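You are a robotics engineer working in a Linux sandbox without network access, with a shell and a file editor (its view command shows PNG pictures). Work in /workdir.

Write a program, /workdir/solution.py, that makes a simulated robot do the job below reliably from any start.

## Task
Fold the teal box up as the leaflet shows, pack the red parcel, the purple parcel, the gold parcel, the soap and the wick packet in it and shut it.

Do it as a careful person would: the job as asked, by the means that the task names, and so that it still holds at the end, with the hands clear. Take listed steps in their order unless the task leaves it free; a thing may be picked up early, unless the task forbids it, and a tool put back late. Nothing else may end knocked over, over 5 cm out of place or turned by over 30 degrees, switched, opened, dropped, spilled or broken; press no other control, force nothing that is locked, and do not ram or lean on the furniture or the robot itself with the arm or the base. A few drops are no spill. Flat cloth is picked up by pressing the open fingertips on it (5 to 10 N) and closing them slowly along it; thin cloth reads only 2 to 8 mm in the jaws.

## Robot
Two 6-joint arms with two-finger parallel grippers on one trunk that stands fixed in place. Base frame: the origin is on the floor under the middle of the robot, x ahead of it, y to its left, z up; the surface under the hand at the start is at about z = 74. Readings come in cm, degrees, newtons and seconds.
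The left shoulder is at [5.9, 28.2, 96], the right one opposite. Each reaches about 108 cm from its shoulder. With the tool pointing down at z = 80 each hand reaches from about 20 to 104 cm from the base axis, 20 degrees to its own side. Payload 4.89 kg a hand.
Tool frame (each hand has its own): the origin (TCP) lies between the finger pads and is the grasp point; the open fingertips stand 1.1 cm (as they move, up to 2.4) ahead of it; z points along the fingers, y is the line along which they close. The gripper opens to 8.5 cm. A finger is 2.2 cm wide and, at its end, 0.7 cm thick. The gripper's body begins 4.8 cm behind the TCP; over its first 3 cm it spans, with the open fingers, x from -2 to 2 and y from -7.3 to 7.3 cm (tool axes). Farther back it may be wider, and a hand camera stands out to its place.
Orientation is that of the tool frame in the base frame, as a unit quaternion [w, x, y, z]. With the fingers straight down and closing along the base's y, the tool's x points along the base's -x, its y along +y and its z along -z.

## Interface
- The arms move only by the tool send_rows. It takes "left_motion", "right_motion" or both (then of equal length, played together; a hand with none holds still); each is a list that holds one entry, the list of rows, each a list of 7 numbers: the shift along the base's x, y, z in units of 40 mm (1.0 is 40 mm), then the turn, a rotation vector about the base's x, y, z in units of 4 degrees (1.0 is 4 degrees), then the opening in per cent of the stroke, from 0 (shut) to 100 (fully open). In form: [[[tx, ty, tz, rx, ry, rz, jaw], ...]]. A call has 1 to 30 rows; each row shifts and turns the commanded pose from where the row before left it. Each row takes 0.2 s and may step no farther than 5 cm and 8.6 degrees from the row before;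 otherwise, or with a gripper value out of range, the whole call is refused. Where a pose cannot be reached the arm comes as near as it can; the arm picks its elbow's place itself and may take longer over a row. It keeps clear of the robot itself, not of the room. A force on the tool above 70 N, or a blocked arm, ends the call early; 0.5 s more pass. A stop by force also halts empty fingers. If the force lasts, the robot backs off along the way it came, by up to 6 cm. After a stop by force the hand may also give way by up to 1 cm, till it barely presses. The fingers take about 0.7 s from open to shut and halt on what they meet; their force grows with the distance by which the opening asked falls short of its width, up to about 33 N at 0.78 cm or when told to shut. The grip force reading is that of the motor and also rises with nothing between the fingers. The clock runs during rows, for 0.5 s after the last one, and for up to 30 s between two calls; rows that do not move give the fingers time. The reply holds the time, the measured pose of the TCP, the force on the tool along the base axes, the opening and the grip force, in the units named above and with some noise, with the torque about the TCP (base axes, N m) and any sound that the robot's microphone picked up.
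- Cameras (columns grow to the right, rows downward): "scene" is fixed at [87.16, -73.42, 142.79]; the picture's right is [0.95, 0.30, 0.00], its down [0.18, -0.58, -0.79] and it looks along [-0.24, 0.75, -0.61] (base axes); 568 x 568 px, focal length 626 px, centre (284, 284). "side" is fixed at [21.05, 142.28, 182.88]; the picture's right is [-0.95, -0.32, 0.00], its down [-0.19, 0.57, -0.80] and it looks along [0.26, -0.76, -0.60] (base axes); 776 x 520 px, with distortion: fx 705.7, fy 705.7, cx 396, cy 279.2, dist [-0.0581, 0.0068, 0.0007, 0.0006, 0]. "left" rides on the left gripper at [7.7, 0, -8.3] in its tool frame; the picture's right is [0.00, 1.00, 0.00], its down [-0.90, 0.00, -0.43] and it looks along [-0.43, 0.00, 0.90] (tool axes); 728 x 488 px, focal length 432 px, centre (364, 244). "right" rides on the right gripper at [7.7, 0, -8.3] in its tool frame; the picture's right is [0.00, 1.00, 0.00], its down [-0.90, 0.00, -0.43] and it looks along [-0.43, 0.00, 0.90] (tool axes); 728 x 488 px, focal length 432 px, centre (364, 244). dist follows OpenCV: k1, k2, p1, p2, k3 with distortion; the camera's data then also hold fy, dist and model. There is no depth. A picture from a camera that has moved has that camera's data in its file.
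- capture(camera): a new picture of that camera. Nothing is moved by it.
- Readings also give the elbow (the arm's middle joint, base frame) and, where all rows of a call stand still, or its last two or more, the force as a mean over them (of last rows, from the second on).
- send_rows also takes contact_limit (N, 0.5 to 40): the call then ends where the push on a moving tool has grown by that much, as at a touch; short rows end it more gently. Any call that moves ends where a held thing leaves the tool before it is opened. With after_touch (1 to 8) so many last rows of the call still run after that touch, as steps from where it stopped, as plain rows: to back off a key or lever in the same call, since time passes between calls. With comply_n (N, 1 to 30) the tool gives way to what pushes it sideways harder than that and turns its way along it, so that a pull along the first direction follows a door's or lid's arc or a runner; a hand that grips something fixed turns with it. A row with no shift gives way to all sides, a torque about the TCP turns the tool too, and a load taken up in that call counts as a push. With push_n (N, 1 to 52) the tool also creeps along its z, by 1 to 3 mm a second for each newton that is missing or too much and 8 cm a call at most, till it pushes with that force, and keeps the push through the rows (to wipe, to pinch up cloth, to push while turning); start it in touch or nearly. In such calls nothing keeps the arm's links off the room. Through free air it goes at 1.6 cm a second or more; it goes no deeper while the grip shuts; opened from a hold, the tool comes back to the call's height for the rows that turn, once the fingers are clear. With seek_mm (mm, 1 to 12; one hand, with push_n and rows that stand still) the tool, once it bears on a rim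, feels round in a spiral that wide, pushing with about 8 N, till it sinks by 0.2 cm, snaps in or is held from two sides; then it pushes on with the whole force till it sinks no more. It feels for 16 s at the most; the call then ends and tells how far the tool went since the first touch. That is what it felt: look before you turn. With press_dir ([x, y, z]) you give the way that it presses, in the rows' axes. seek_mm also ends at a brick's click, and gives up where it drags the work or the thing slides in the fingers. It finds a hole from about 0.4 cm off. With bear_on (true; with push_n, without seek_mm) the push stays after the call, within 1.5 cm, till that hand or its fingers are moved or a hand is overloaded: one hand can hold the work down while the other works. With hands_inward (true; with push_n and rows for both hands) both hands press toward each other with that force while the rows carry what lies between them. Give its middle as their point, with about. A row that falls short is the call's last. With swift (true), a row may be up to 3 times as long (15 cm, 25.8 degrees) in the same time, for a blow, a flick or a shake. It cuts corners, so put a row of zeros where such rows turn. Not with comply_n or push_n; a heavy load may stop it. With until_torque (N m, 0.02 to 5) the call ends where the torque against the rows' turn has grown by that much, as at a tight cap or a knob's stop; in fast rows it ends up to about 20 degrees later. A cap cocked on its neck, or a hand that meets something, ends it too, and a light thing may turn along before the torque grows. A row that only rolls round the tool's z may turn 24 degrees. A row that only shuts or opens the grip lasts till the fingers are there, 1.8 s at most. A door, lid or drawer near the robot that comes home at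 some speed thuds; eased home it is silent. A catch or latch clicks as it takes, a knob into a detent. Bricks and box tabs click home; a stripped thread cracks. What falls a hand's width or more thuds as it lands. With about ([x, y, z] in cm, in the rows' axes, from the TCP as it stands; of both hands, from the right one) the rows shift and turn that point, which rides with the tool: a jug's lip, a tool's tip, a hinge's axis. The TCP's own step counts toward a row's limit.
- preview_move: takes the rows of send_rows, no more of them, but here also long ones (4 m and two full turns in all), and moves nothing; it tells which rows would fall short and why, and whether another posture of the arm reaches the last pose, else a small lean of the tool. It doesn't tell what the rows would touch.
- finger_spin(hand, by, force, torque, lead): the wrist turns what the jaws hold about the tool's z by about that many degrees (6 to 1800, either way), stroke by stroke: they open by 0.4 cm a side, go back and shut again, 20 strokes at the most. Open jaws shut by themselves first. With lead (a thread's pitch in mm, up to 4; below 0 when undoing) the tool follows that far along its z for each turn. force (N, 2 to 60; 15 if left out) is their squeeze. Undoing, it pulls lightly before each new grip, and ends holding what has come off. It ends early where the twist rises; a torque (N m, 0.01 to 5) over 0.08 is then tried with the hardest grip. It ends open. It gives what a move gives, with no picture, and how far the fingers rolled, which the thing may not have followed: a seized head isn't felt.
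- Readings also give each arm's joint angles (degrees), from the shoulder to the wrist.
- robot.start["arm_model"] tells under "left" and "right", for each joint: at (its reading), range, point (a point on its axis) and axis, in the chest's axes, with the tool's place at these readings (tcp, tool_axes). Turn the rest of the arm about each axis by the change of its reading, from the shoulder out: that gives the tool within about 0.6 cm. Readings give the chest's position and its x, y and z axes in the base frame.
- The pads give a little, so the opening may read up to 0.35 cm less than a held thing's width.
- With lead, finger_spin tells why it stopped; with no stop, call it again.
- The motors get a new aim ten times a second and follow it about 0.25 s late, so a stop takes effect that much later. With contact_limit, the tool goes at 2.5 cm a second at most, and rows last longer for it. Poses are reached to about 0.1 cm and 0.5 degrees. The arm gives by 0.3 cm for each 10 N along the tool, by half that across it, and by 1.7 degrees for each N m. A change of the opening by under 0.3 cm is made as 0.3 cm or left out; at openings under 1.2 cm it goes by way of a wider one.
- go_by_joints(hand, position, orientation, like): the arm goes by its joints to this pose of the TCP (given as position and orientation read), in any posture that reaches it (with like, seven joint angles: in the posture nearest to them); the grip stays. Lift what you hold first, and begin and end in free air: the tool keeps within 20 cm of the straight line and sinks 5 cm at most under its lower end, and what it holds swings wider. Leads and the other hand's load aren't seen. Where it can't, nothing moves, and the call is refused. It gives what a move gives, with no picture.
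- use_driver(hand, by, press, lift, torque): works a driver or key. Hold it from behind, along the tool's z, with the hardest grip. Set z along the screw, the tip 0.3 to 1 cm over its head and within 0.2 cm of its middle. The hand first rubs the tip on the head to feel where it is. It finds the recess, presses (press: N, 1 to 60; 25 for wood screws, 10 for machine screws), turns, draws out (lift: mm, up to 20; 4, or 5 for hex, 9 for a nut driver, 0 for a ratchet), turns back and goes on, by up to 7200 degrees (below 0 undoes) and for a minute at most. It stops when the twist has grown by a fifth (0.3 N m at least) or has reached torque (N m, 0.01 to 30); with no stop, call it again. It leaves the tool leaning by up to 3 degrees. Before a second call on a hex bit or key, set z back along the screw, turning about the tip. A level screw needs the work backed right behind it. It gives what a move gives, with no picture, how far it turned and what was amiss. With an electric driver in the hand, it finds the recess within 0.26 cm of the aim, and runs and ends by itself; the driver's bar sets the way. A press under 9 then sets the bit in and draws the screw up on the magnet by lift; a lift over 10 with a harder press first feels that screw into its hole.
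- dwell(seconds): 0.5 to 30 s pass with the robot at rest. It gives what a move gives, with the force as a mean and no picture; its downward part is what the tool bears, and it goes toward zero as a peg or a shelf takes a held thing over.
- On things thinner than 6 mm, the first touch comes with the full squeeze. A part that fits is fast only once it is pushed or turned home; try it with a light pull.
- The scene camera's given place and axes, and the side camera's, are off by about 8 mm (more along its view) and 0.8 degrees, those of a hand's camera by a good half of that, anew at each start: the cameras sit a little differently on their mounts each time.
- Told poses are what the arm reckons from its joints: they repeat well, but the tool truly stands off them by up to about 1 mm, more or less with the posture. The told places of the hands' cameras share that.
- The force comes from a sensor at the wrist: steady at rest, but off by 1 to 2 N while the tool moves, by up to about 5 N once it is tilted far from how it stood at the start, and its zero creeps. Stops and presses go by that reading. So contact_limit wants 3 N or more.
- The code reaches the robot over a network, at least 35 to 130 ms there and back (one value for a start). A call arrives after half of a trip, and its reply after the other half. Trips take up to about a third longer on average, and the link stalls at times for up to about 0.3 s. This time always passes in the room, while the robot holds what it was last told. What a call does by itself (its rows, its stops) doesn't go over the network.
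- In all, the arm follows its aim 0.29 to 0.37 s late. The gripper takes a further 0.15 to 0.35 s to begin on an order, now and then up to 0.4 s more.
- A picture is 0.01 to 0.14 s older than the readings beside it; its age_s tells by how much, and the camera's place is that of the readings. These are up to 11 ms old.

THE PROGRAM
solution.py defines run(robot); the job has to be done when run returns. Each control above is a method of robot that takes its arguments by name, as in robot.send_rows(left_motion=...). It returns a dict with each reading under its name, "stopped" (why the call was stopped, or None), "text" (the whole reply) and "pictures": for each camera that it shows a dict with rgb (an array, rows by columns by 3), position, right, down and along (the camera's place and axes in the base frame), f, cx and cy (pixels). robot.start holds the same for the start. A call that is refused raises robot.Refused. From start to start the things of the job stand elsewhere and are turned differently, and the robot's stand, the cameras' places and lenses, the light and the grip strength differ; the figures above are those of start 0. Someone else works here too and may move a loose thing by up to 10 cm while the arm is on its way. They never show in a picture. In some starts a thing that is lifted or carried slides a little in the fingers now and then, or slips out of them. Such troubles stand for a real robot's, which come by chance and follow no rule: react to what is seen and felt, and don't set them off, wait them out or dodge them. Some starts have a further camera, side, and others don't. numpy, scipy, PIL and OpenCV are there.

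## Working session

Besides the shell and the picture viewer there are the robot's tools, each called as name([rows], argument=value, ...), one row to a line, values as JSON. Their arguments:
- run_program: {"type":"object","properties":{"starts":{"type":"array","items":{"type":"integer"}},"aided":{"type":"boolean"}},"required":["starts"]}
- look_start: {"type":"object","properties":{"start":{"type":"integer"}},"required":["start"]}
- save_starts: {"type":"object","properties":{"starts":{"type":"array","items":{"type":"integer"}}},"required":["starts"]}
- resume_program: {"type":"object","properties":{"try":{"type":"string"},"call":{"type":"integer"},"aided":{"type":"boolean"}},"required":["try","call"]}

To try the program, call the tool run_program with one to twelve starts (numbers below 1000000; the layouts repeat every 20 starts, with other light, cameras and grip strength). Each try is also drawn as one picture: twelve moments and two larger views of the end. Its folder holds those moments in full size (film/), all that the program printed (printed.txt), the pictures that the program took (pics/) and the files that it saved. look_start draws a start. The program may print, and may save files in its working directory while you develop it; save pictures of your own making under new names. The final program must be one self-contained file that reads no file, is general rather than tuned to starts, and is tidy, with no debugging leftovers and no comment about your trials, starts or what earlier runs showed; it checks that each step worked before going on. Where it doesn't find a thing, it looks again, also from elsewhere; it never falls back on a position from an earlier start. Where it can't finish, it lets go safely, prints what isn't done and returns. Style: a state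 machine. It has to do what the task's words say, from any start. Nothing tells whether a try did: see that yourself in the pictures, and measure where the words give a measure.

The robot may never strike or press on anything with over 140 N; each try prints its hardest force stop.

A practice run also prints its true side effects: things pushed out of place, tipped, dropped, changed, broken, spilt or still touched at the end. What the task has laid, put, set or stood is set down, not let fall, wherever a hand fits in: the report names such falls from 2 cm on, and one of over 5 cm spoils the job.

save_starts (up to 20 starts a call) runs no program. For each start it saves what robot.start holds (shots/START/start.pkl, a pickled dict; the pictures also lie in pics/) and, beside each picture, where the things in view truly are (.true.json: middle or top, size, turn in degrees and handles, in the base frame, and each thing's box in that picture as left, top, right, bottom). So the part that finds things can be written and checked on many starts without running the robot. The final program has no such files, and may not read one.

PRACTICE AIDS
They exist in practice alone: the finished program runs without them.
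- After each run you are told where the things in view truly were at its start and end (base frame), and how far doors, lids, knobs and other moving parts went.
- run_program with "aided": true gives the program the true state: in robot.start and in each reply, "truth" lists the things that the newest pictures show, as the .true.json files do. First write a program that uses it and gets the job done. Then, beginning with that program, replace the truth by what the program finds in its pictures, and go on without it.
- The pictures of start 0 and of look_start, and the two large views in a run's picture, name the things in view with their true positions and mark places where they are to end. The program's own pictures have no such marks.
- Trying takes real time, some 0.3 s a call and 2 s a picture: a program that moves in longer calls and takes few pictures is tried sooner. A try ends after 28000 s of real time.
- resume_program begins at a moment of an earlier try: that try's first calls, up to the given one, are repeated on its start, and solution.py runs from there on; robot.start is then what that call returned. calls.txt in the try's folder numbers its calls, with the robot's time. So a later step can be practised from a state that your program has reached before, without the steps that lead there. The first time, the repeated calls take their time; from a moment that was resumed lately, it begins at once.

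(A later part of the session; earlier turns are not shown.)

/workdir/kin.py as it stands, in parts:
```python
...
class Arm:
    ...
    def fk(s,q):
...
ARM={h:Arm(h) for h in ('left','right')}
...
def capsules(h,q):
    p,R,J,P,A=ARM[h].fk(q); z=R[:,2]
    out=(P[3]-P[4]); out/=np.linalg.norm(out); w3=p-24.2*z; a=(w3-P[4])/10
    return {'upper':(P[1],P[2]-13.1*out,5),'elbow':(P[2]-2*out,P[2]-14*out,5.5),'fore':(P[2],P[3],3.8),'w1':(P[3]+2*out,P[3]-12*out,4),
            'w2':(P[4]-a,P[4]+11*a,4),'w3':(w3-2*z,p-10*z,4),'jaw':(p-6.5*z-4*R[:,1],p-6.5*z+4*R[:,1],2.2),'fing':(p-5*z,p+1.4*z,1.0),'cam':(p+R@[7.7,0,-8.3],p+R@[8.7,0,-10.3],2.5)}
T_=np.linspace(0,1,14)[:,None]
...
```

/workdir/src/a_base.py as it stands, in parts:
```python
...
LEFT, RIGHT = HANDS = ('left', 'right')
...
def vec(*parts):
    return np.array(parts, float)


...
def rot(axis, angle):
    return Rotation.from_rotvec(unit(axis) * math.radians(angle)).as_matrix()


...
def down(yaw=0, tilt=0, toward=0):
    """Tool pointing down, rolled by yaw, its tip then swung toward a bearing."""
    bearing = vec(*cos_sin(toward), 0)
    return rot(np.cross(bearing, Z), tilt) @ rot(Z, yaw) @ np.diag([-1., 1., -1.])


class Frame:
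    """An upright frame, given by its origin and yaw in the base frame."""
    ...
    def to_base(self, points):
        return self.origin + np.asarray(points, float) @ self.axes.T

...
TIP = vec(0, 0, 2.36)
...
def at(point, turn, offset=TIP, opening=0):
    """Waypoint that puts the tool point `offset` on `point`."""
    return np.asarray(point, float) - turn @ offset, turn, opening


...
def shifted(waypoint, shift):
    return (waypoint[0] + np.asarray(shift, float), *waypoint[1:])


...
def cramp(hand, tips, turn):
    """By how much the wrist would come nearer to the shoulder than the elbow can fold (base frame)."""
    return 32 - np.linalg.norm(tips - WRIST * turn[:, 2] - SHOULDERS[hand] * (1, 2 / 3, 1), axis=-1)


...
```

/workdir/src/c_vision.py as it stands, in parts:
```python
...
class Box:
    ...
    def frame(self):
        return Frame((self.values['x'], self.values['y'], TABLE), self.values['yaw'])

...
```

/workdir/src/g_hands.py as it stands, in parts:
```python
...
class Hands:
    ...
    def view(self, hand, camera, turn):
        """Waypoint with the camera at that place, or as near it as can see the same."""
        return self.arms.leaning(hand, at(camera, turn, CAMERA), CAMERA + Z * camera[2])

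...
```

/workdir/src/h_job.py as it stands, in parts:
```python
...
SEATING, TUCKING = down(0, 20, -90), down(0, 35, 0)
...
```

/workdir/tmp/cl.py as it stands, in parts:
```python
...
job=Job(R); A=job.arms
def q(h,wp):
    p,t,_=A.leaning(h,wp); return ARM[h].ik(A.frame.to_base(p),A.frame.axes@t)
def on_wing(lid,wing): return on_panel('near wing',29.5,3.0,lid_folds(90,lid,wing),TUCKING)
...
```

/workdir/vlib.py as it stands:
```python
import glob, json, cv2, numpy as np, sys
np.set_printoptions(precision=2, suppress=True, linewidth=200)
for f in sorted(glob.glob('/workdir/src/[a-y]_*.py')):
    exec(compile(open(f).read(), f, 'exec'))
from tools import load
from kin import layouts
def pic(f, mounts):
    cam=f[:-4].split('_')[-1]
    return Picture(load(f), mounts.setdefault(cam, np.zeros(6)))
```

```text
truly, at the end (base frame, cm): teal box middle [65.8, -14.3, 74.1], turned 8.0 degrees; red parcel middle [72.9, -15.1, 76.0], turned 97.0 degrees; teal box inside top [65.8, -14.1, 74.3], turned 8.0 degrees; purple parcel middle [66.0, -16.4, 76.0], turned 98.0 degrees; gold parcel middle [59.1, -17.1, 76.0], turned -83.0 degrees; soap middle [69.5, -7.9, 75.8], turned 8.0 degrees; wick packet middle [60.5, -8.9, 75.8], turned -173.0 degrees; teal box wall top middle [67.1, -24.0, 79.1], turned to 82.9 degrees (shut 90.0, open 0.0); teal box left front ear middle [58.0, -25.2, 76.6], turned to 89.6 degrees (shut 90.0, open 0.0); teal box front wall middle [67.2, -24.4, 76.6], turned to 89.5 degrees (shut 90.0, open 0.0); teal box inner wall middle [67.1, -23.6, 76.7], turned to 96.2 degrees (shut 90.0, open 0.0); teal box lid flap middle [67.0, -22.9, 76.5], turned to 102.6 degrees (shut 90.0, open 0.0); teal box right front ear middle [76.3, -22.8, 76.6], turned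 to 89.6 degrees (shut 90.0, open 0.0); teal box lid middle [65.8, -13.8, 78.7], turned to 91.2 degrees (shut 90.0, open 0.0); teal box left lid wing middle [54.1, -15.7, 76.8], turned to 87.8 degrees (shut 90.0, open 0.0); teal box left side middle [53.8, -15.9, 76.6], turned to 89.6 degrees (shut 90.0, open 0.0)
truly, parts that move: teal box inner wall turns from 90 (shut) to 0 (open) degrees: 0 at the start, 0 to 107.8 on the way, 96.2 at the end; teal box wall top turns from 90 (shut) to 0 (open) degrees: -0 at the start, -0 to 98.4 on the way, 82.9 at the end; teal box lid turns from 90 (shut) to 0 (open) degrees: 0 at the start, 0 to 91.2 on the way, 91.2 at the end; teal box front wall turns from 90 (shut) to 0 (open) degrees: -0 at the start, -0 to 91.7 on the way, 89.5 at the end; teal box left lid wing turns from 90 (shut) to 0 (open) degrees: 0 at the start, 0 to 89.4 on the way, 87.8 at the end; teal box back wall turns from 90 (shut) to 0 (open) degrees: -0 at the start, -0.9 to 90.7 on the way, 90.7 at the end; teal box lid flap turns from 90 (shut) to 0 (open) degrees: 0 at the start, 0 to 172 on the way, 102.6 at the end; teal box left back ear turns from 90 (shut) to 0 (open) degrees: 0 at the start, -36.9 to 163.6 on the way, 96.3 at the end
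== survey #0 == fold_sides #9   look#18 r 64.6 -12.9 9.2 q0.99 [1. 1.] err[ 0.   -0.05] -0.2 t0 
  look#40 r 64.8 -12.7 9.5 q0.99 [87. 89.] err[ 0.16 -0.02] 0.5 t0 fside=87 nside=88
== fold_front_ears #40   ear 87  ear 88== fold_front_wall #54 == seat_front_wall #75     #79 ['heard: click, click']
== fold_back_ears #80   ear 98  ear 98== raise_back_wall #101   look#103 l 65.0 -12.5 9.4 q0.99 [0.] err[ 0.07 -0.1 ] -0.4 t0 
  look#115 l 65.1 -12.6 9.1 q0.97 [33.] err[ 0.1  -0.19] -0.1 t0 back=31
== lay_lid_open #115   look#123 l 65.1 -12.6 9.2 q1.00 [0.] err[ 0.05 -0.17] -0.2 t0 
== pack #123 grip True 6.1 == pack #138 grip True 5.5 == pack #152 grip True 6.2 == pack #166 grip True 18.5 == pack #180 grip True 5.7 == fold_lid_edges #194   look#203 l 65.1 -12.6 9.2 q1.00 [ 1. -0. -2.] err[-0.03 -0.08] -0.2 t0 flap=1
  look#232 l 65.4 -12.8 9.4 q0.97 [102.  44. 104.] err[ 0.04 -0.11] -0.4 t0 fwing=101 nwing=40 flap=103
== bring_lid_up #232   look#242 l 65.4 -12.8 9.4 q0.98 [0.] err[ 0.06 -0.11] -0.4 t0 
  look#254 l 65.4 -13.1 8.8 q0.91 [38.] err[ 0.17 -0.25] 0.2 t0 
== shut_lid #254   look#263 r 65.6 -13.3 8.8 q0.90 [91. 25.] err[ 0.01 -0.05] 0.2 t0 lid=26 back=91
  look#278 r 65.8 -14.2 7.5 q0.97 [95. 90.] err[ 0.02 -0.09] 0.5 t0 nwing=88 lid=91
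  look#280 r 65.7 -14.2 7.4 q0.97 [95. 89.] err[ 0.05 -0.1 ] 0.6 t0 nwing=88 lid=91
END t800 nwing=88 flap=103 lid=91 top=83 inner=96

start 96: the program ran to its end; ended at 845 s after 310 calls; force stops 0; side effects: gift pack lid is still touched; gift pack right dust is still touched; picture: runs/058_start96/film.png
truly, at the start (base frame, cm): teal box middle [60.6, -21.2, 74.1], turned -9.0 degrees; red parcel middle [53.5, -52.7, 75.7], turned 50.0 degrees; teal box inside top [60.6, -21.0, 74.3], turned -9.0 degrees; purple parcel middle [63.9, -50.6, 75.7], turned 105.0 degrees; gold parcel middle [49.6, 30.6, 75.7], turned -165.0 degrees; soap middle [73.9, -56.8, 75.5], turned 52.0 degrees; wick packet middle [50.7, 21.3, 75.5], turned -18.0 degrees; teal box inner wall middle [57.7, -39.1, 74.1], turned to 0.0 degrees (shut 90.0, open 0.0); teal box wall top middle [58.1, -36.4, 74.1], turned to -0.0 degrees (shut 90.0, open 0.0); teal box lid middle [64.6, 3.2, 74.1], turned to 0.0 degrees (shut 90.0, open 0.0); teal box left lid wing middle [51.2, 5.8, 74.1], turned to 0.0 degrees (shut 90.0, open 0.0); teal box front wall middle [58.5, -33.6, 74.1], turned to -0.0 degrees (shut 90.0, open 0.0); teal box lid flap middle [66.5, 14.7, 74.1], turned to 0.0 degrees (shut 90.0, open 0.0); teal box left front ear middle [44.1, -31.4, 74.1], turned to 0.0 degrees (shut 90.0, open 0.0); teal box back wall middle [62.6, -8.7, 74.1], turned to -0.0 degrees (shut 90.0, open 0.0); teal box left back ear middle [48.2, -6.4, 74.1], turned to 0.0 degrees (shut 90.0, open 0.0)
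truly, at the end (base frame, cm): teal box middle [60.8, -20.1, 74.1], turned -10.0 degrees; red parcel middle [67.3, -23.7, 76.0], turned 80.0 degrees; teal box inside top [60.8, -19.9, 74.3], turned -10.0 degrees; purple parcel middle [60.4, -22.0, 76.0], turned 80.0 degrees; gold parcel middle [53.5, -20.8, 76.0], turned -100.0 degrees; soap middle [66.3, -15.0, 75.8], turned -10.0 degrees; wick packet middle [57.4, -13.3, 75.8], turned -10.0 degrees; teal box right lid wing middle [72.2, -20.7, 83.7], turned to 100.0 degrees (shut 90.0, open 0.0); teal box lid flap middle [59.8, -25.7, 89.1], turned to 98.9 degrees (shut 90.0, open 0.0); teal box lid middle [61.3, -17.3, 85.0], turned to 56.0 degrees (shut 90.0, open 0.0); teal box right side middle [72.8, -22.2, 76.6], turned to 88.8 degrees (shut 90.0, open 0.0); teal box right front ear middle [68.2, -31.4, 76.7], turned to 89.6 degrees (shut 90.0, open 0.0); teal box right back ear middle [71.7, -12.4, 76.7], turned to 97.2 degrees (shut 90.0, open 0.0); teal box wall top middle [59.1, -29.8, 79.1], turned to 82.9 degrees (shut 90.0, open 0.0); teal box left front ear middle [49.9, -28.2, 76.7], turned to 89.8 degrees (shut 90.0, open 0.0); teal box inner wall middle [59.1, -29.4, 76.7], turned to 96.2 degrees (shut 90.0, open 0.0)
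truly, parts that move: teal box inner wall turns from 90 (shut) to 0 (open) degrees: 0 at the start, 0 to 107.5 on the way, 96.2 at the end; teal box wall top turns from 90 (shut) to 0 (open) degrees: -0 at the start, -0 to 98.3 on the way, 82.9 at the end; teal box lid turns from 90 (shut) to 0 (open) degrees: 0 at the start, -2.7 to 56.3 on the way, 56 at the end; teal box left lid wing turns from 90 (shut) to 0 (open) degrees: 0 at the start, 0 to 94.1 on the way, 94.1 at the end; teal box front wall turns from 90 (shut) to 0 (open) degrees: -0 at the start, -0 to 90.5 on the way, 89.5 at the end; teal box lid flap turns from 90 (shut) to 0 (open) degrees: 0 at the start, 0 to 172 on the way, 98.9 at the end; teal box left front ear turns from 90 (shut) to 0 (open) degrees: 0 at the start, -38.8 to 150.5 on the way, 89.8 at the end; teal box back wall turns from 90 (shut) to 0 (open) degrees: -0 at the start, -0.2 to 90.7 on the way, 78.7 at the end
== survey #0 == fold_sides #9   drag left [-0.49  2.96  0.  ]
  look#25 r 60.5 -18.4 -10.5 q1.00 [1. 0.] err[ 0.  -0.1] 0.5 t0 
  look#48 r 61.0 -18.5 -9.0 q0.99 [88. 90.] err[ 0.06 -0.13] -0.0 t0 fside=88 nside=89
== fold_front_ears #48   ear 88  ear 88== fold_front_wall #62 == seat_front_wall #81     #85 ['heard: click, click']
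== fold_back_ears #86   ear 98  ear 98== raise_back_wall #107   look#109 l 60.9 -18.3 -9.2 q0.99 [-0.] err[ 0.01 -0.19] 0.2 t0 
  look#122 l 60.9 -18.4 -9.5 q0.88 [31.] err[ 0.05 -0.12] 0.5 t0 back=32
== lay_lid_open #122   look#130 l 60.9 -18.3 -9.5 q0.99 [0.] err[ 0.02 -0.17] 0.5 t0 
== pack #130   spot#136 red  True [ -1.31 -34.9 ] 56 err[-0.33 -0.18] 3 z75.7
grip True 7.6 == pack #145 grip True 6.2 == pack #159 grip True 6.7 == pack #173 grip True 18.0 == pack #187 grip True 6.6 == fold_lid_edges #201   look#210 l 60.9 -18.3 -9.5 q0.98 [ 1. -0. -2.] err[ 0.03 -0.15] 0.5 t0 flap=1
  look#240 l 60.8 -18.5 -9.8 q0.91 [100.  47. 121.] err[ 0.1  -0.19] -0.2 t0 fwing=100 nwing=41 flap=103
== bring_lid_up #240   look#250 l 60.9 -18.5 -9.9 q0.93 [0.] err[ 0.05 -0.14] -0.1 t0 
  look#262 l 60.8 -18.8 -10.2 q0.86 [36.] err[ 0.12 -0.26] 0.2 t0 
== shut_lid #262   look#271 r 60.9 -19.0 -10.2 q0.88 [91. 25.] err[ 0.02 -0.08] 0.2 t0 lid=26 back=91
    #279 ["right hand out of reach, approached as far as the arm can: row 11 (row 11: the arm would meet the robot's body; short by 1.2 cm and 0.0 degrees)"]
!! #279 a pose is out of reach
    fwing=100 flap=103 lid=50 top=83 inner=96 fbear=97
== shut_lid #284   look#299 r 60.7 -19.7 -10.2 q0.90 [81. 40.] err[ 0.1  -0.12] 0.2 t0 lid=42 back=79
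    #307 ["right hand out of reach, approached as far as the arm can: row 11 (row 11: the arm would meet the robot's body; short by 1.8 cm and 0.0 degrees)"]
!! #307 a pose is out of reach
    fwing=100 flap=99 lid=56 top=83 inner=96 fbear=97
Not done, from "shut_lid" on: a pose is out of reach
END t845 fwing=100 flap=99 lid=56 top=83 inner=96 fbear=97

start 97: the program ran to its end; ended at 810 s after 283 calls; force stops 0; side effects: none; picture: runs/058_start97/film.png
truly, at the start (base frame, cm): teal box middle [62.0, -1.0, 74.1], turned 7.0 degrees; red parcel middle [52.3, -31.0, 75.7], turned -146.0 degrees; teal box inside top [62.0, -0.9, 74.3], turned 7.0 degrees; purple parcel middle [65.2, -30.9, 75.7], turned -73.0 degrees; gold parcel middle [53.4, 52.4, 75.7], turned 72.0 degrees; soap middle [81.1, -22.6, 75.5], turned 7.0 degrees; wick packet middle [86.4, 35.3, 75.5], turned 79.0 degrees; teal box lid flap middle [57.5, 35.1, 74.1], turned to 0.0 degrees (shut 90.0, open 0.0); teal box right lid wing middle [72.4, 25.5, 74.1], turned to 0.0 degrees (shut 90.0, open 0.0); teal box left front ear middle [49.1, -15.5, 74.1], turned to 0.0 degrees (shut 90.0, open 0.0); teal box lid middle [58.9, 23.5, 74.1], turned to 0.0 degrees (shut 90.0, open 0.0); teal box wall top middle [63.9, -16.3, 74.1], turned to -0.0 degrees (shut 90.0, open 0.0); teal box front wall middle [63.6, -13.6, 74.1], turned to -0.0 degrees (shut 90.0, open 0.0); teal box inner wall middle [64.3, -19.0, 74.1], turned to 0.0 degrees (shut 90.0, open 0.0); teal box left side middle [47.5, -2.9, 74.1], turned to 0.0 degrees (shut 90.0, open 0.0); teal box right back ear middle [74.9, 13.3, 74.1], turned to 0.0 degrees (shut 90.0, open 0.0)
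truly, at the end (base frame, cm): teal box middle [62.3, -3.0, 74.1], turned 4.0 degrees; red parcel middle [69.4, -4.7, 76.0], turned -86.0 degrees; teal box inside top [62.3, -2.8, 74.3], turned 4.0 degrees; purple parcel middle [62.3, -4.8, 76.0], turned -86.0 degrees; gold parcel middle [55.4, -5.4, 76.0], turned 94.0 degrees; soap middle [66.3, 3.3, 75.8], turned 3.0 degrees; wick packet middle [57.3, 2.7, 75.8], turned 4.0 degrees; teal box wall top middle [62.9, -12.8, 79.1], turned to 85.1 degrees (shut 90.0, open 0.0); teal box left front ear middle [53.7, -13.4, 76.6], turned to 89.6 degrees (shut 90.0, open 0.0); teal box front wall middle [62.9, -13.2, 76.6], turned to 89.4 degrees (shut 90.0, open 0.0); teal box inner wall middle [62.9, -12.4, 76.7], turned to 94.0 degrees (shut 90.0, open 0.0); teal box lid flap middle [62.8, -11.7, 76.4], turned to 102.5 degrees (shut 90.0, open 0.0); teal box right front ear middle [72.1, -12.2, 76.6], turned to 89.6 degrees (shut 90.0, open 0.0); teal box lid middle [62.2, -2.6, 78.7], turned to 91.3 degrees (shut 90.0, open 0.0); teal box left lid wing middle [50.5, -3.6, 76.8], turned to 87.8 degrees (shut 90.0, open 0.0); teal box left side middle [50.1, -3.8, 76.6], turned to 89.6 degrees (shut 90.0, open 0.0)
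truly, parts that move: teal box lid flap turns from 90 (shut) to 0 (open) degrees: 0 at the start, 0 to 172 on the way, 102.5 at the end; teal box right lid wing turns from 90 (shut) to 0 (open) degrees: 0 at the start, 0 to 169.3 on the way, 100 at the end; teal box left front ear turns from 90 (shut) to 0 (open) degrees: 0 at the start, -49.4 to 151 on the way, 89.6 at the end; teal box lid turns from 90 (shut) to 0 (open) degrees: 0 at the start, -2.7 to 91.3 on the way, 91.3 at the end; teal box wall top turns from 90 (shut) to 0 (open) degrees: -0 at the start, -0 to 97.6 on the way, 85.1 at the end; teal box front wall turns from 90 (shut) to 0 (open) degrees: -0 at the start, -0 to 91.1 on the way, 89.4 at the end; teal box inner wall turns from 90 (shut) to 0 (open) degrees: 0 at the start, 0 to 108.6 on the way, 94 at the end; teal box left side turns from 90 (shut) to 0 (open) degrees: 0 at the start, 0 to 151.9 on the way, 89.6 at the end
== survey #0 == fold_sides #12   look#21 r 62.0 -1.1 7.1 q0.99 [1. 3.] err[-0.01  0.06] -0.1 t0 
  look#43 r 62.1 -1.0 7.3 q0.99 [87. 91.] err[ 0.06 -0.01] -0.3 t0 fside=87 nside=90
== fold_front_ears #43   ear 87  ear 89== fold_front_wall #57 == seat_front_wall #76     #80 ['heard: click, click']
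== fold_back_ears #81   ear 96  ear 98== raise_back_wall #102   look#104 l 62.0 -1.0 7.5 q1.00 [-0.] err[ 0.07 -0.12] -0.5 t0 
  look#117 l 62.0 -1.2 7.2 q0.98 [31.] err[ 0.2  -0.07] -0.2 t0 back=32
== lay_lid_open #117   look#125 l 62.1 -1.1 7.2 q0.98 [0.] err[ 0.08 -0.14] -0.2 t0 
== pack #125 grip True 5.6 == pack #140 grip True 5.6 == pack #154 grip True 6.4 == pack #168 grip True 18.0 == pack #182 grip True 5.3 == fold_lid_edges #196   look#205 l 62.1 -1.1 7.2 q0.98 [-0.  0. -3.] err[ 0.02 -0.11] -0.2 t0 flap=1
  look#233 l 61.9 -1.3 6.3 q0.98 [101.  45. 116.] err[ 0.16 -0.14] -0.3 t0 fwing=100 nwing=40 flap=103
== bring_lid_up #233   look#243 l 62.0 -1.3 6.2 q0.98 [0.] err[ 0.1  -0.14] -0.2 t0 
  look#254 l 62.0 -1.7 6.1 q0.77 [36.] err[ 0.14 -0.21] -0.1 t0 
== shut_lid #254   look#263 r 62.1 -2.0 5.8 q0.92 [91. 26.] err[0.06 0.07] 0.2 t0 lid=26 back=91
  look#278 r 62.2 -3.0 3.9 q0.94 [90. 90.] err[0.09 0.04] 0.1 t0 lid=91
  look#280 r 62.2 -3.1 3.6 q0.94 [90. 90.] err[0.12 0.06] 0.4 t0 nwing=88 lid=91
END t810 nwing=88 flap=102 lid=91 top=85 inner=94

start 98: the program ran to its end; ended at 389 s after 133 calls; force stops 0; side effects: gift pack is still touched; gift pack flap is still touched; picture: runs/058_start98/film.png
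truly, at the start (base frame, cm): teal box middle [57.8, -3.4, 74.1], turned 26.0 degrees; red parcel middle [41.7, -37.0, 75.7], turned -37.0 degrees; teal box inside top [57.7, -3.3, 74.3], turned 26.0 degrees; purple parcel middle [61.1, -37.8, 75.7], turned -91.0 degrees; gold parcel middle [52.7, 51.6, 75.7], turned -142.0 degrees; soap middle [69.3, -31.5, 75.5], turned -56.0 degrees; wick packet middle [66.5, 41.3, 75.5], turned -41.0 degrees; teal box right lid wing middle [59.2, 25.1, 74.1], turned to 0.0 degrees (shut 90.0, open 0.0); teal box left front ear middle [50.2, -21.3, 74.1], turned to 0.0 degrees (shut 90.0, open 0.0); teal box right back ear middle [65.5, 14.2, 74.1], turned to 0.0 degrees (shut 90.0, open 0.0); teal box inner wall middle [65.7, -19.8, 74.1], turned to 0.0 degrees (shut 90.0, open 0.0); teal box wall top middle [64.5, -17.3, 74.1], turned to -0.0 degrees (shut 90.0, open 0.0); teal box front wall middle [63.3, -14.8, 74.1], turned to -0.0 degrees (shut 90.0, open 0.0); teal box lid middle [47.0, 18.8, 74.1], turned to 0.0 degrees (shut 90.0, open 0.0); teal box back wall middle [52.3, 7.9, 74.1], turned to -0.0 degrees (shut 90.0, open 0.0); teal box right side middle [71.0, 2.9, 74.1], turned to 0.0 degrees (shut 90.0, open 0.0)
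truly, at the end (base frame, cm): teal box middle [57.5, 5.4, 74.1], turned 27.0 degrees; red parcel middle [41.7, -37.0, 75.7], turned -37.0 degrees; teal box inside top [57.4, 5.6, 74.3], turned 27.0 degrees; purple parcel middle [61.1, -37.8, 75.7], turned -91.0 degrees; gold parcel middle [52.7, 51.6, 75.7], turned -142.0 degrees; soap middle [69.3, -31.5, 75.5], turned -56.0 degrees; wick packet middle [66.5, 41.3, 75.5], turned -41.0 degrees; teal box lid flap middle [41.1, 37.8, 75.7], turned to 0.1 degrees (shut 90.0, open 0.0); teal box inner wall middle [61.8, -3.0, 76.7], turned to 96.3 degrees (shut 90.0, open 0.0); teal box wall top middle [62.0, -3.3, 79.1], turned to 82.7 degrees (shut 90.0, open 0.0); teal box front wall middle [62.1, -3.6, 76.6], turned to 89.5 degrees (shut 90.0, open 0.0); teal box left side middle [46.7, -0.1, 76.6], turned to 90.0 degrees (shut 90.0, open 0.0); teal box left front ear middle [53.8, -7.5, 76.6], turned to 89.6 degrees (shut 90.0, open 0.0); teal box right side middle [68.4, 11.0, 76.6], turned to 88.8 degrees (shut 90.0, open 0.0); teal box right front ear middle [70.2, 0.9, 76.7], turned to 89.6 degrees (shut 90.0, open 0.0); teal box left back ear middle [44.8, 9.6, 76.6], turned to 97.7 degrees (shut 90.0, open 0.0)
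truly, parts that move: teal box right lid wing turns from 90 (shut) to 0 (open) degrees: 0 at the start, 0 to 0 on the way, 0 at the end; teal box left front ear turns from 90 (shut) to 0 (open) degrees: 0 at the start, -58.6 to 151.5 on the way, 89.6 at the end; teal box right back ear turns from 90 (shut) to 0 (open) degrees: 0 at the start, -27.9 to 161 on the way, 95 at the end; teal box inner wall turns from 90 (shut) to 0 (open) degrees: 0 at the start, 0 to 107.6 on the way, 96.3 at the end; teal box wall top turns from 90 (shut) to 0 (open) degrees: -0 at the start, -0 to 98.3 on the way, 82.7 at the end; teal box front wall turns from 90 (shut) to 0 (open) degrees: -0 at the start, -0 to 90.5 on the way, 89.5 at the end; teal box lid turns from 90 (shut) to 0 (open) degrees: 0 at the start, 0 to 0.2 on the way, 0.2 at the end; teal box back wall turns from 90 (shut) to 0 (open) degrees: -0 at the start, -1.3 to 0.3 on the way, 0.1 at the end
== survey #0 == fold_sides #9   drag left [3.03 8.53 0.  ]
  look#25 r 57.3 5.7 27.6 q0.96 [1. 3.] err[-0.11  0.09] -0.6 t0 
  edge 0.14
  look#47 r 57.4 5.8 27.2 q0.91 [87. 93.] err[0.02 0.05] -0.2 t0 fside=87 nside=92
== fold_front_ears #47   ear 88  ear 90== fold_front_wall #61 == seat_front_wall #80     #84 ['heard: click, click']
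== fold_back_ears #85   ear 96  ear 99== raise_back_wall #106   look#108 l 57.3 5.8 27.6 q1.00 [0.] err[ 0.07 -0.17] -0.6 t0 
    #113 ["left hand out of reach, approached as far as the arm can: row 2 (row 2: the arm would meet the robot's body; short by 0.1 cm and 3.0 degrees)"]
!! #113 a pose is out of reach
    top=83 inner=96 nbear=98
== raise_back_wall #115   look#118 l 57.2 5.6 27.4 q0.97  err[ 0.16 -0.19] -0.4 t0 top=83 fbear=95 nbear=98
  look#124 l 57.3 5.7 27.5 q1.00 [0.] err[ 0.04 -0.21] -0.5 t0 
    #130 ["left hand out of reach, approached as far as the arm can: row 5 (row 5: the arm would meet the robot's body; short by 0.4 cm and 2.0 degrees)"]
!! #130 a pose is out of reach
    top=83 inner=96 nbear=98
Not done, from "raise_back_wall" on: a pose is out of reach
END t388 top=83 inner=96 nbear=98

start 99: the program ran to its end; ended at 805 s after 281 calls; force stops 0; side effects: none; picture: runs/058_start99/film.png
truly, at the start (base frame, cm): teal box middle [64.3, -18.1, 74.1], turned 20.0 degrees; red parcel middle [68.3, -50.5, 75.7], turned 88.0 degrees; teal box inside top [64.2, -18.0, 74.3], turned 20.0 degrees; purple parcel middle [88.1, -40.0, 75.7], turned -105.0 degrees; gold parcel middle [60.8, 34.9, 75.7], turned -156.0 degrees; soap middle [60.8, -51.3, 75.5], turned 92.0 degrees; wick packet middle [49.5, 33.3, 75.5], turned -38.0 degrees; teal box lid middle [55.8, 5.1, 74.1], turned to 0.0 degrees (shut 90.0, open 0.0); teal box lid flap middle [51.8, 16.1, 74.1], turned to 0.0 degrees (shut 90.0, open 0.0); teal box right lid wing middle [68.5, 10.1, 74.1], turned to 0.0 degrees (shut 90.0, open 0.0); teal box left lid wing middle [42.9, 0.7, 74.1], turned to 0.0 degrees (shut 90.0, open 0.0); teal box back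 wall middle [60.0, -6.3, 74.1], turned to -0.0 degrees (shut 90.0, open 0.0); teal box left front ear middle [54.9, -35.1, 74.1], turned to 0.0 degrees (shut 90.0, open 0.0); teal box right back ear middle [73.7, -1.3, 74.1], turned to 0.0 degrees (shut 90.0, open 0.0); teal box left back ear middle [46.3, -11.3, 74.1], turned to 0.0 degrees (shut 90.0, open 0.0); teal box left side middle [50.6, -23.1, 74.1], turned to 0.0 degrees (shut 90.0, open 0.0)
truly, at the end (base frame, cm): teal box middle [65.9, -19.8, 74.1], turned 18.0 degrees; red parcel middle [73.1, -19.5, 76.0], turned 108.0 degrees; teal box inside top [65.9, -19.6, 74.3], turned 18.0 degrees; purple parcel middle [66.4, -21.7, 76.0], turned -72.0 degrees; gold parcel middle [59.8, -23.9, 76.0], turned -72.0 degrees; soap middle [68.2, -12.6, 75.8], turned 19.0 degrees; wick packet middle [59.8, -15.6, 75.8], turned 18.0 degrees; teal box wall top middle [69.0, -29.1, 79.1], turned to 83.4 degrees (shut 90.0, open 0.0); teal box left front ear middle [60.2, -32.0, 76.6], turned to 89.6 degrees (shut 90.0, open 0.0); teal box front wall middle [69.1, -29.5, 76.6], turned to 89.4 degrees (shut 90.0, open 0.0); teal box inner wall middle [68.9, -28.8, 76.7], turned to 95.7 degrees (shut 90.0, open 0.0); teal box lid flap middle [68.7, -28.0, 76.5], turned to 102.7 degrees (shut 90.0, open 0.0); teal box right front ear middle [77.8, -26.2, 76.6], turned to 89.6 degrees (shut 90.0, open 0.0); teal box lid middle [65.8, -19.4, 78.8], turned to 91.0 degrees (shut 90.0, open 0.0); teal box left lid wing middle [54.7, -23.4, 76.8], turned to 87.8 degrees (shut 90.0, open 0.0); teal box left side middle [54.4, -23.6, 76.6], turned to 89.6 degrees (shut 90.0, open 0.0)
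truly, parts that move: teal box lid turns from 90 (shut) to 0 (open) degrees: 0 at the start, -2.7 to 91 on the way, 91 at the end; teal box lid flap turns from 90 (shut) to 0 (open) degrees: 0 at the start, 0 to 172 on the way, 102.7 at the end; teal box right lid wing turns from 90 (shut) to 0 (open) degrees: 0 at the start, 0 to 170.2 on the way, 100.6 at the end; teal box left lid wing turns from 90 (shut) to 0 (open) degrees: 0 at the start, 0 to 88 on the way, 87.8 at the end; teal box back wall turns from 90 (shut) to 0 (open) degrees: -0 at the start, -0.9 to 90.7 on the way, 90.7 at the end; teal box left front ear turns from 90 (shut) to 0 (open) degrees: 0 at the start, -45.4 to 149.9 on the way, 89.6 at the end; teal box right back ear turns from 90 (shut) to 0 (open) degrees: 0 at the start, -29.3 to 161.7 on the way, 96.5 at the end; teal box left back ear turns from 90 (shut) to 0 (open) degrees: 0 at the start, -45.4 to 165 on the way, 97.3 at the end
== survey #0 == fold_sides #9   look#18 r 64.3 -18.2 20.0 q1.00 [1. 1.] err[0.03 0.06] -0.0 t0 
  look#40 r 64.5 -17.9 20.3 q0.99 [88. 91.] err[ 0.05 -0.1 ] -0.3 t0 fside=88 nside=90
== fold_front_ears #40   ear 88  ear 89== fold_front_wall #54 == seat_front_wall #73     #77 ['heard: click, click']
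== fold_back_ears #78   ear 98  ear 99== raise_back_wall #99   look#101 l 64.6 -17.8 20.4 q1.00 [0.] err[ 0.01 -0.15] -0.4 t0 
  look#113 l 64.6 -18.0 20.1 q0.85 [31.] err[ 0.22 -0.21] -0.1 t0 back=31
== lay_lid_open #113   look#121 l 64.8 -17.9 20.2 q1.00 [0.] err[ 0.09 -0.14] -0.2 t0 
== pack #121 grip True 6.5 == pack #136 grip True 5.7 == pack #150 grip True 7.2 == pack #164 grip True 17.9 == pack #178 grip True 4.9 == fold_lid_edges #192   look#201 l 64.7 -17.9 20.1 q0.99 [ 2.  1. -1.] err[ 0.03 -0.07] -0.1 t0 flap=1
  look#230 l 64.9 -18.2 19.9 q0.91 [100.  47. 116.] err[ 0.17 -0.2 ] 0.1 t0 fwing=101 nwing=40 flap=103
== bring_lid_up #230   look#240 l 65.0 -18.1 19.9 q0.98 [0.] err[ 0.08 -0.2 ] 0.1 t0 
  look#252 l 65.1 -18.5 19.6 q0.85 [36.] err[ 0.19 -0.38] -0.6 t0 
== shut_lid #252   look#261 r 65.4 -18.8 19.5 q0.92 [91. 25.] err[-0.02 -0.01] -0.5 t0 lid=26 back=91
  look#276 r 65.9 -19.8 18.3 q0.96 [90. 90.] err[ 0.04 -0.  ] -0.3 t0 nwing=88 lid=91
  look#278 r 65.9 -19.8 18.3 q0.97 [89. 90.] err[ 0.03 -0.01] -0.3 t0 nwing=88 lid=91
END t805 nwing=88 flap=103 lid=91 top=83 inner=96

start 111: the program ran to its end; ended at 813 s after 288 calls; force stops 0; side effects: none; picture: runs/058_start111/film.png
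truly, at the start (base frame, cm): teal box middle [73.5, 5.8, 74.1], turned -15.0 degrees; red parcel middle [57.8, -21.2, 75.7], turned 82.0 degrees; teal box inside top [73.5, 6.0, 74.3], turned -15.0 degrees; purple parcel middle [71.1, -31.4, 75.7], turned 120.0 degrees; gold parcel middle [57.7, 45.6, 75.7], turned -87.0 degrees; soap middle [85.6, -20.1, 75.5], turned -134.0 degrees; wick packet middle [76.6, 54.4, 75.5], turned -119.0 degrees; teal box left lid wing middle [66.7, 33.5, 74.1], turned to 0.0 degrees (shut 90.0, open 0.0); teal box inner wall middle [68.8, -11.7, 74.1], turned to 0.0 degrees (shut 90.0, open 0.0); teal box lid flap middle [82.7, 41.0, 74.1], turned to 0.0 degrees (shut 90.0, open 0.0); teal box wall top middle [69.5, -9.1, 74.1], turned to -0.0 degrees (shut 90.0, open 0.0); teal box lid middle [79.8, 29.7, 74.1], turned to 0.0 degrees (shut 90.0, open 0.0); teal box front wall middle [70.2, -6.4, 74.1], turned to -0.0 degrees (shut 90.0, open 0.0); teal box left front ear middle [56.1, -2.8, 74.1], turned to 0.0 degrees (shut 90.0, open 0.0); teal box left back ear middle [62.5, 21.7, 74.1], turned to 0.0 degrees (shut 90.0, open 0.0); teal box back wall middle [76.7, 18.0, 74.1], turned to -0.0 degrees (shut 90.0, open 0.0)
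truly, at the end (base frame, cm): teal box middle [70.3, 2.9, 74.1], turned -16.0 degrees; red parcel middle [76.5, -0.8, 76.0], turned 74.0 degrees; teal box inside top [70.3, 3.1, 74.3], turned -16.0 degrees; purple parcel middle [69.7, 1.1, 76.0], turned 74.0 degrees; soap middle [76.3, 7.6, 75.8], turned 164.0 degrees; wick packet middle [67.6, 9.9, 75.8], turned 164.0 degrees; teal box wall top middle [67.6, -6.6, 79.1], turned to 82.9 degrees (shut 90.0, open 0.0); teal box left front ear middle [58.7, -4.0, 76.6], turned to 89.6 degrees (shut 90.0, open 0.0); teal box front wall middle [67.5, -6.9, 76.6], turned to 89.5 degrees (shut 90.0, open 0.0); teal box inner wall middle [67.7, -6.2, 76.7], turned to 96.2 degrees (shut 90.0, open 0.0); teal box lid flap middle [67.9, -5.4, 76.4], turned to 102.6 degrees (shut 90.0, open 0.0); teal box right front ear middle [76.5, -9.1, 76.6], turned to 89.6 degrees (shut 90.0, open 0.0); teal box lid middle [70.4, 3.3, 78.7], turned to 91.2 degrees (shut 90.0, open 0.0); teal box left lid wing middle [59.0, 6.3, 76.8], turned to 87.8 degrees (shut 90.0, open 0.0); teal box left side middle [58.6, 6.2, 76.6], turned to 89.6 degrees (shut 90.0, open 0.0); teal box right lid wing middle [81.2, 0.0, 76.8], turned to 100.4 degrees (shut 90.0, open 0.0)
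truly, parts that move: teal box left lid wing turns from 90 (shut) to 0 (open) degrees: 0 at the start, 0 to 92 on the way, 87.8 at the end; teal box inner wall turns from 90 (shut) to 0 (open) degrees: 0 at the start, 0 to 108.6 on the way, 96.2 at the end; teal box lid flap turns from 90 (shut) to 0 (open) degrees: 0 at the start, 0 to 172 on the way, 102.6 at the end; teal box wall top turns from 90 (shut) to 0 (open) degrees: -0 at the start, -0 to 98.4 on the way, 82.9 at the end; teal box lid turns from 90 (shut) to 0 (open) degrees: 0 at the start, -2.7 to 91.2 on the way, 91.2 at the end; teal box front wall turns from 90 (shut) to 0 (open) degrees: -0 at the start, -0 to 92.3 on the way, 89.5 at the end; teal box left front ear turns from 90 (shut) to 0 (open) degrees: 0 at the start, -28.2 to 150.3 on the way, 89.6 at the end; teal box left back ear turns from 90 (shut) to 0 (open) degrees: 0 at the start, -28.1 to 162.2 on the way, 95.7 at the end
== survey #0 == fold_sides #9   drag left [-3.61 -1.99  0.  ]
  look#25 r 70.3 4.9 -13.9 q1.00 [1. 0.] err[ 0.04 -0.08] -0.1 t0 
  look#47 r 70.6 5.0 -14.0 q1.00 [88. 88.] err[ 0.15 -0.16] -0.0 t0 fside=88 nside=87
== fold_front_ears #47   ear 87  ear 88== fold_front_wall #61 == seat_front_wall #80     #84 ['heard: click, click']
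== fold_back_ears #85   ear 98  ear 98== raise_back_wall #106   look#108 l 70.6 4.8 -13.7 q0.99 [-1.] err[-0.03 -0.09] -0.3 t0 
  look#120 l 70.7 4.7 -13.8 q0.92 [31.] err[-0.   -0.03] -0.2 t0 back=32
== lay_lid_open #120   look#128 l 70.7 4.7 -14.0 q0.99 [-0.] err[ 0.01 -0.02] -0.0 t0 
== pack #128 grip True 8.5 == pack #144 grip True 10.2 == pack #158 grip True 8.4 == pack #172 grip True 19.3 == pack #186 grip True 10.4 == fold_lid_edges #200   look#209 l 70.7 4.7 -14.0 q0.98 [-3. -2. -1.] err[-0.06 -0.03] -0.0 t0 flap=1
  look#238 l 70.6 4.6 -14.5 q0.94 [100.  50. 116.] err[ 0.09 -0.21] -0.5 t0 fwing=100 nwing=41 flap=103
== bring_lid_up #238   look#248 l 70.6 4.6 -14.4 q0.98 [0.] err[ 0.06 -0.17] -0.6 t0 
  look#259 l 70.7 4.1 -14.4 q0.89 [36.] err[-0.16 -0.02] -0.6 t0 
== shut_lid #259   look#268 r 70.5 4.2 -14.7 q0.87 [92. 26.] err[ 0.08 -0.08] -0.3 t0 lid=27 back=91
  look#283 r 70.2 3.0 -15.8 q0.98 [90. 90.] err[ 0.15 -0.11] -0.2 t0 nwing=88 lid=91
  look#285 r 70.2 3.0 -15.9 q0.93 [89. 90.] err[ 0.1 -0.1] -0.1 t0 nwing=88 lid=91
END t813 fwing=100 nwing=88 flap=103 lid=91 top=83 inner=96
```

```bash
cd /workdir
cat >> kin.py <<'E'
def segd(a,b):
    s,e,r=a; S,E,R=b; pa=s+(e-s)*T_; d=E-S; t=np.clip((pa-S)@d/(d@d),0,1)
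    return np.linalg.norm(pa-S-t[:,None]*d,axis=1).min()-r-R
def selfclear(h,q):
    c=capsules(h,q); p,R,J,P,A=ARM[h].fk(q); out=(P[3]-P[4]); out/=np.linalg.norm(out)
    c['sh']=(P[0]-[0,0,10],P[0]+[0,0,2],6); c['sh2']=(P[1]+10*out,P[1]-2*out,6)
    pairs=[(a,b) for a in ('sh','sh2','upper') for b in ('w1','w2','w3','jaw','cam')]+[('sh','fore'),('sh2','fore')]+[('fore',b) for b in ('w3','jaw','cam')]+[('elbow',b) for b in ('w3','cam')]
    return sorted((round(float(segd(c[a],c[b])),1),a+'/'+b) for a,b in pairs)
E
cat > tmp/cl3.py <<'E'
exec(open('tmp/cl.py').read().split('cands=')[0])
from kin import selfclear
def rep(tag,h,w):
    qq,e=q(h,w); p,t,_=w; print(tag,np.degrees(qq).round(),round(e,1),selfclear(h,qq)[:3],'cramp',round(float(cramp(h,A.frame.to_base(p+t@TIP),A.frame.axes@t)),1))
A.frame=Frame((60.9,-19,74),-10.2)
rep('96 tuck',RIGHT,on_wing(52,108)); rep('96 view',RIGHT,job.view(RIGHT,vec(-29,-8,28),TUCKING))
for k in (0.8,0.9,1): rep('96 away',RIGHT,shifted(on_wing(52,108),vec(-3,0,0)+k*vec(-1,-18,6)))
A.frame=Frame((57.3,5.8,74),27.6)
for r in (0,-8,-11,-14,8,14): rep(f'98 roll {r}',LEFT,at((0,39.3,0),rot(np.cross(X,Z),r)@down(-90)))
rep('98 view',LEFT,job.view(LEFT,vec(0,42,30),down(-90)))
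E
python3 tmp/cl3.py
```

```text
96 tuck [ 21.  13. 143. 186. 107.  26.] 0.0 [(7.9, 'fore/w3'), (12.3, 'fore/jaw'), (12.8, 'fore/cam')] cramp 0.5
96 view [ 17. -19. 143. 156. 105.  23.] 0.0 [(8.0, 'fore/w3'), (12.7, 'fore/cam'), (12.8, 'fore/jaw')] cramp -0.8
96 away [ -6. -19. 159. 175.  92.   3.] 0.0 [(4.2, 'sh/w1'), (4.3, 'sh/fore'), (4.3, 'upper/w2')] cramp 5.4
96 away [-12. -24. 160. 171.  89.  -1.] 0.0 [(3.4, 'sh/w1'), (3.6, 'sh/fore'), (3.7, 'upper/w2')] cramp 5.2
96 away [-18. -29. 160. 166.  86.  -6.] 0.0 [(2.9, 'sh/w1'), (3.1, 'sh/fore'), (3.3, 'upper/w2')] cramp 4.8
98 roll 0 [-21.  11. 151. 162.  90. -84.] 0.0 [(8.4, 'fore/w3'), (9.2, 'upper/w2'), (9.8, 'sh2/w2')] cramp -3.6
98 roll -8 [-22.  11. 145. 149.  89. -85.] 0.0 [(8.4, 'fore/w3'), (11.0, 'fore/cam'), (12.3, 'upper/w2')] cramp -7.2
98 roll -11 [-22.  12. 143. 144.  89. -85.] 0.0 [(8.4, 'fore/w3'), (11.0, 'fore/cam'), (13.5, 'upper/w2')] cramp -8.5
98 roll -14 [-23.  13. 141. 140.  89. -85.] 0.0 [(8.4, 'fore/w3'), (11.1, 'fore/cam'), (14.7, 'upper/w2')] cramp -9.8
98 roll 8 [-21.  13. 156. 177.  91. -83.] 0.0 [(5.9, 'upper/w2'), (6.2, 'sh2/w2'), (6.9, 'sh/w1')] cramp -0.0
98 roll 14 [-20.  17. 160. 191.  92. -82.] 0.0 [(3.7, 'sh2/w2'), (3.7, 'upper/w2'), (4.6, 'sh/w1')] cramp 2.6
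98 view [-13. -17. 132. 115.  90. -75.] 0.0 [(8.4, 'fore/w3'), (10.2, 'fore/cam'), (17.2, 'fore/jaw')] cramp -11.2
```

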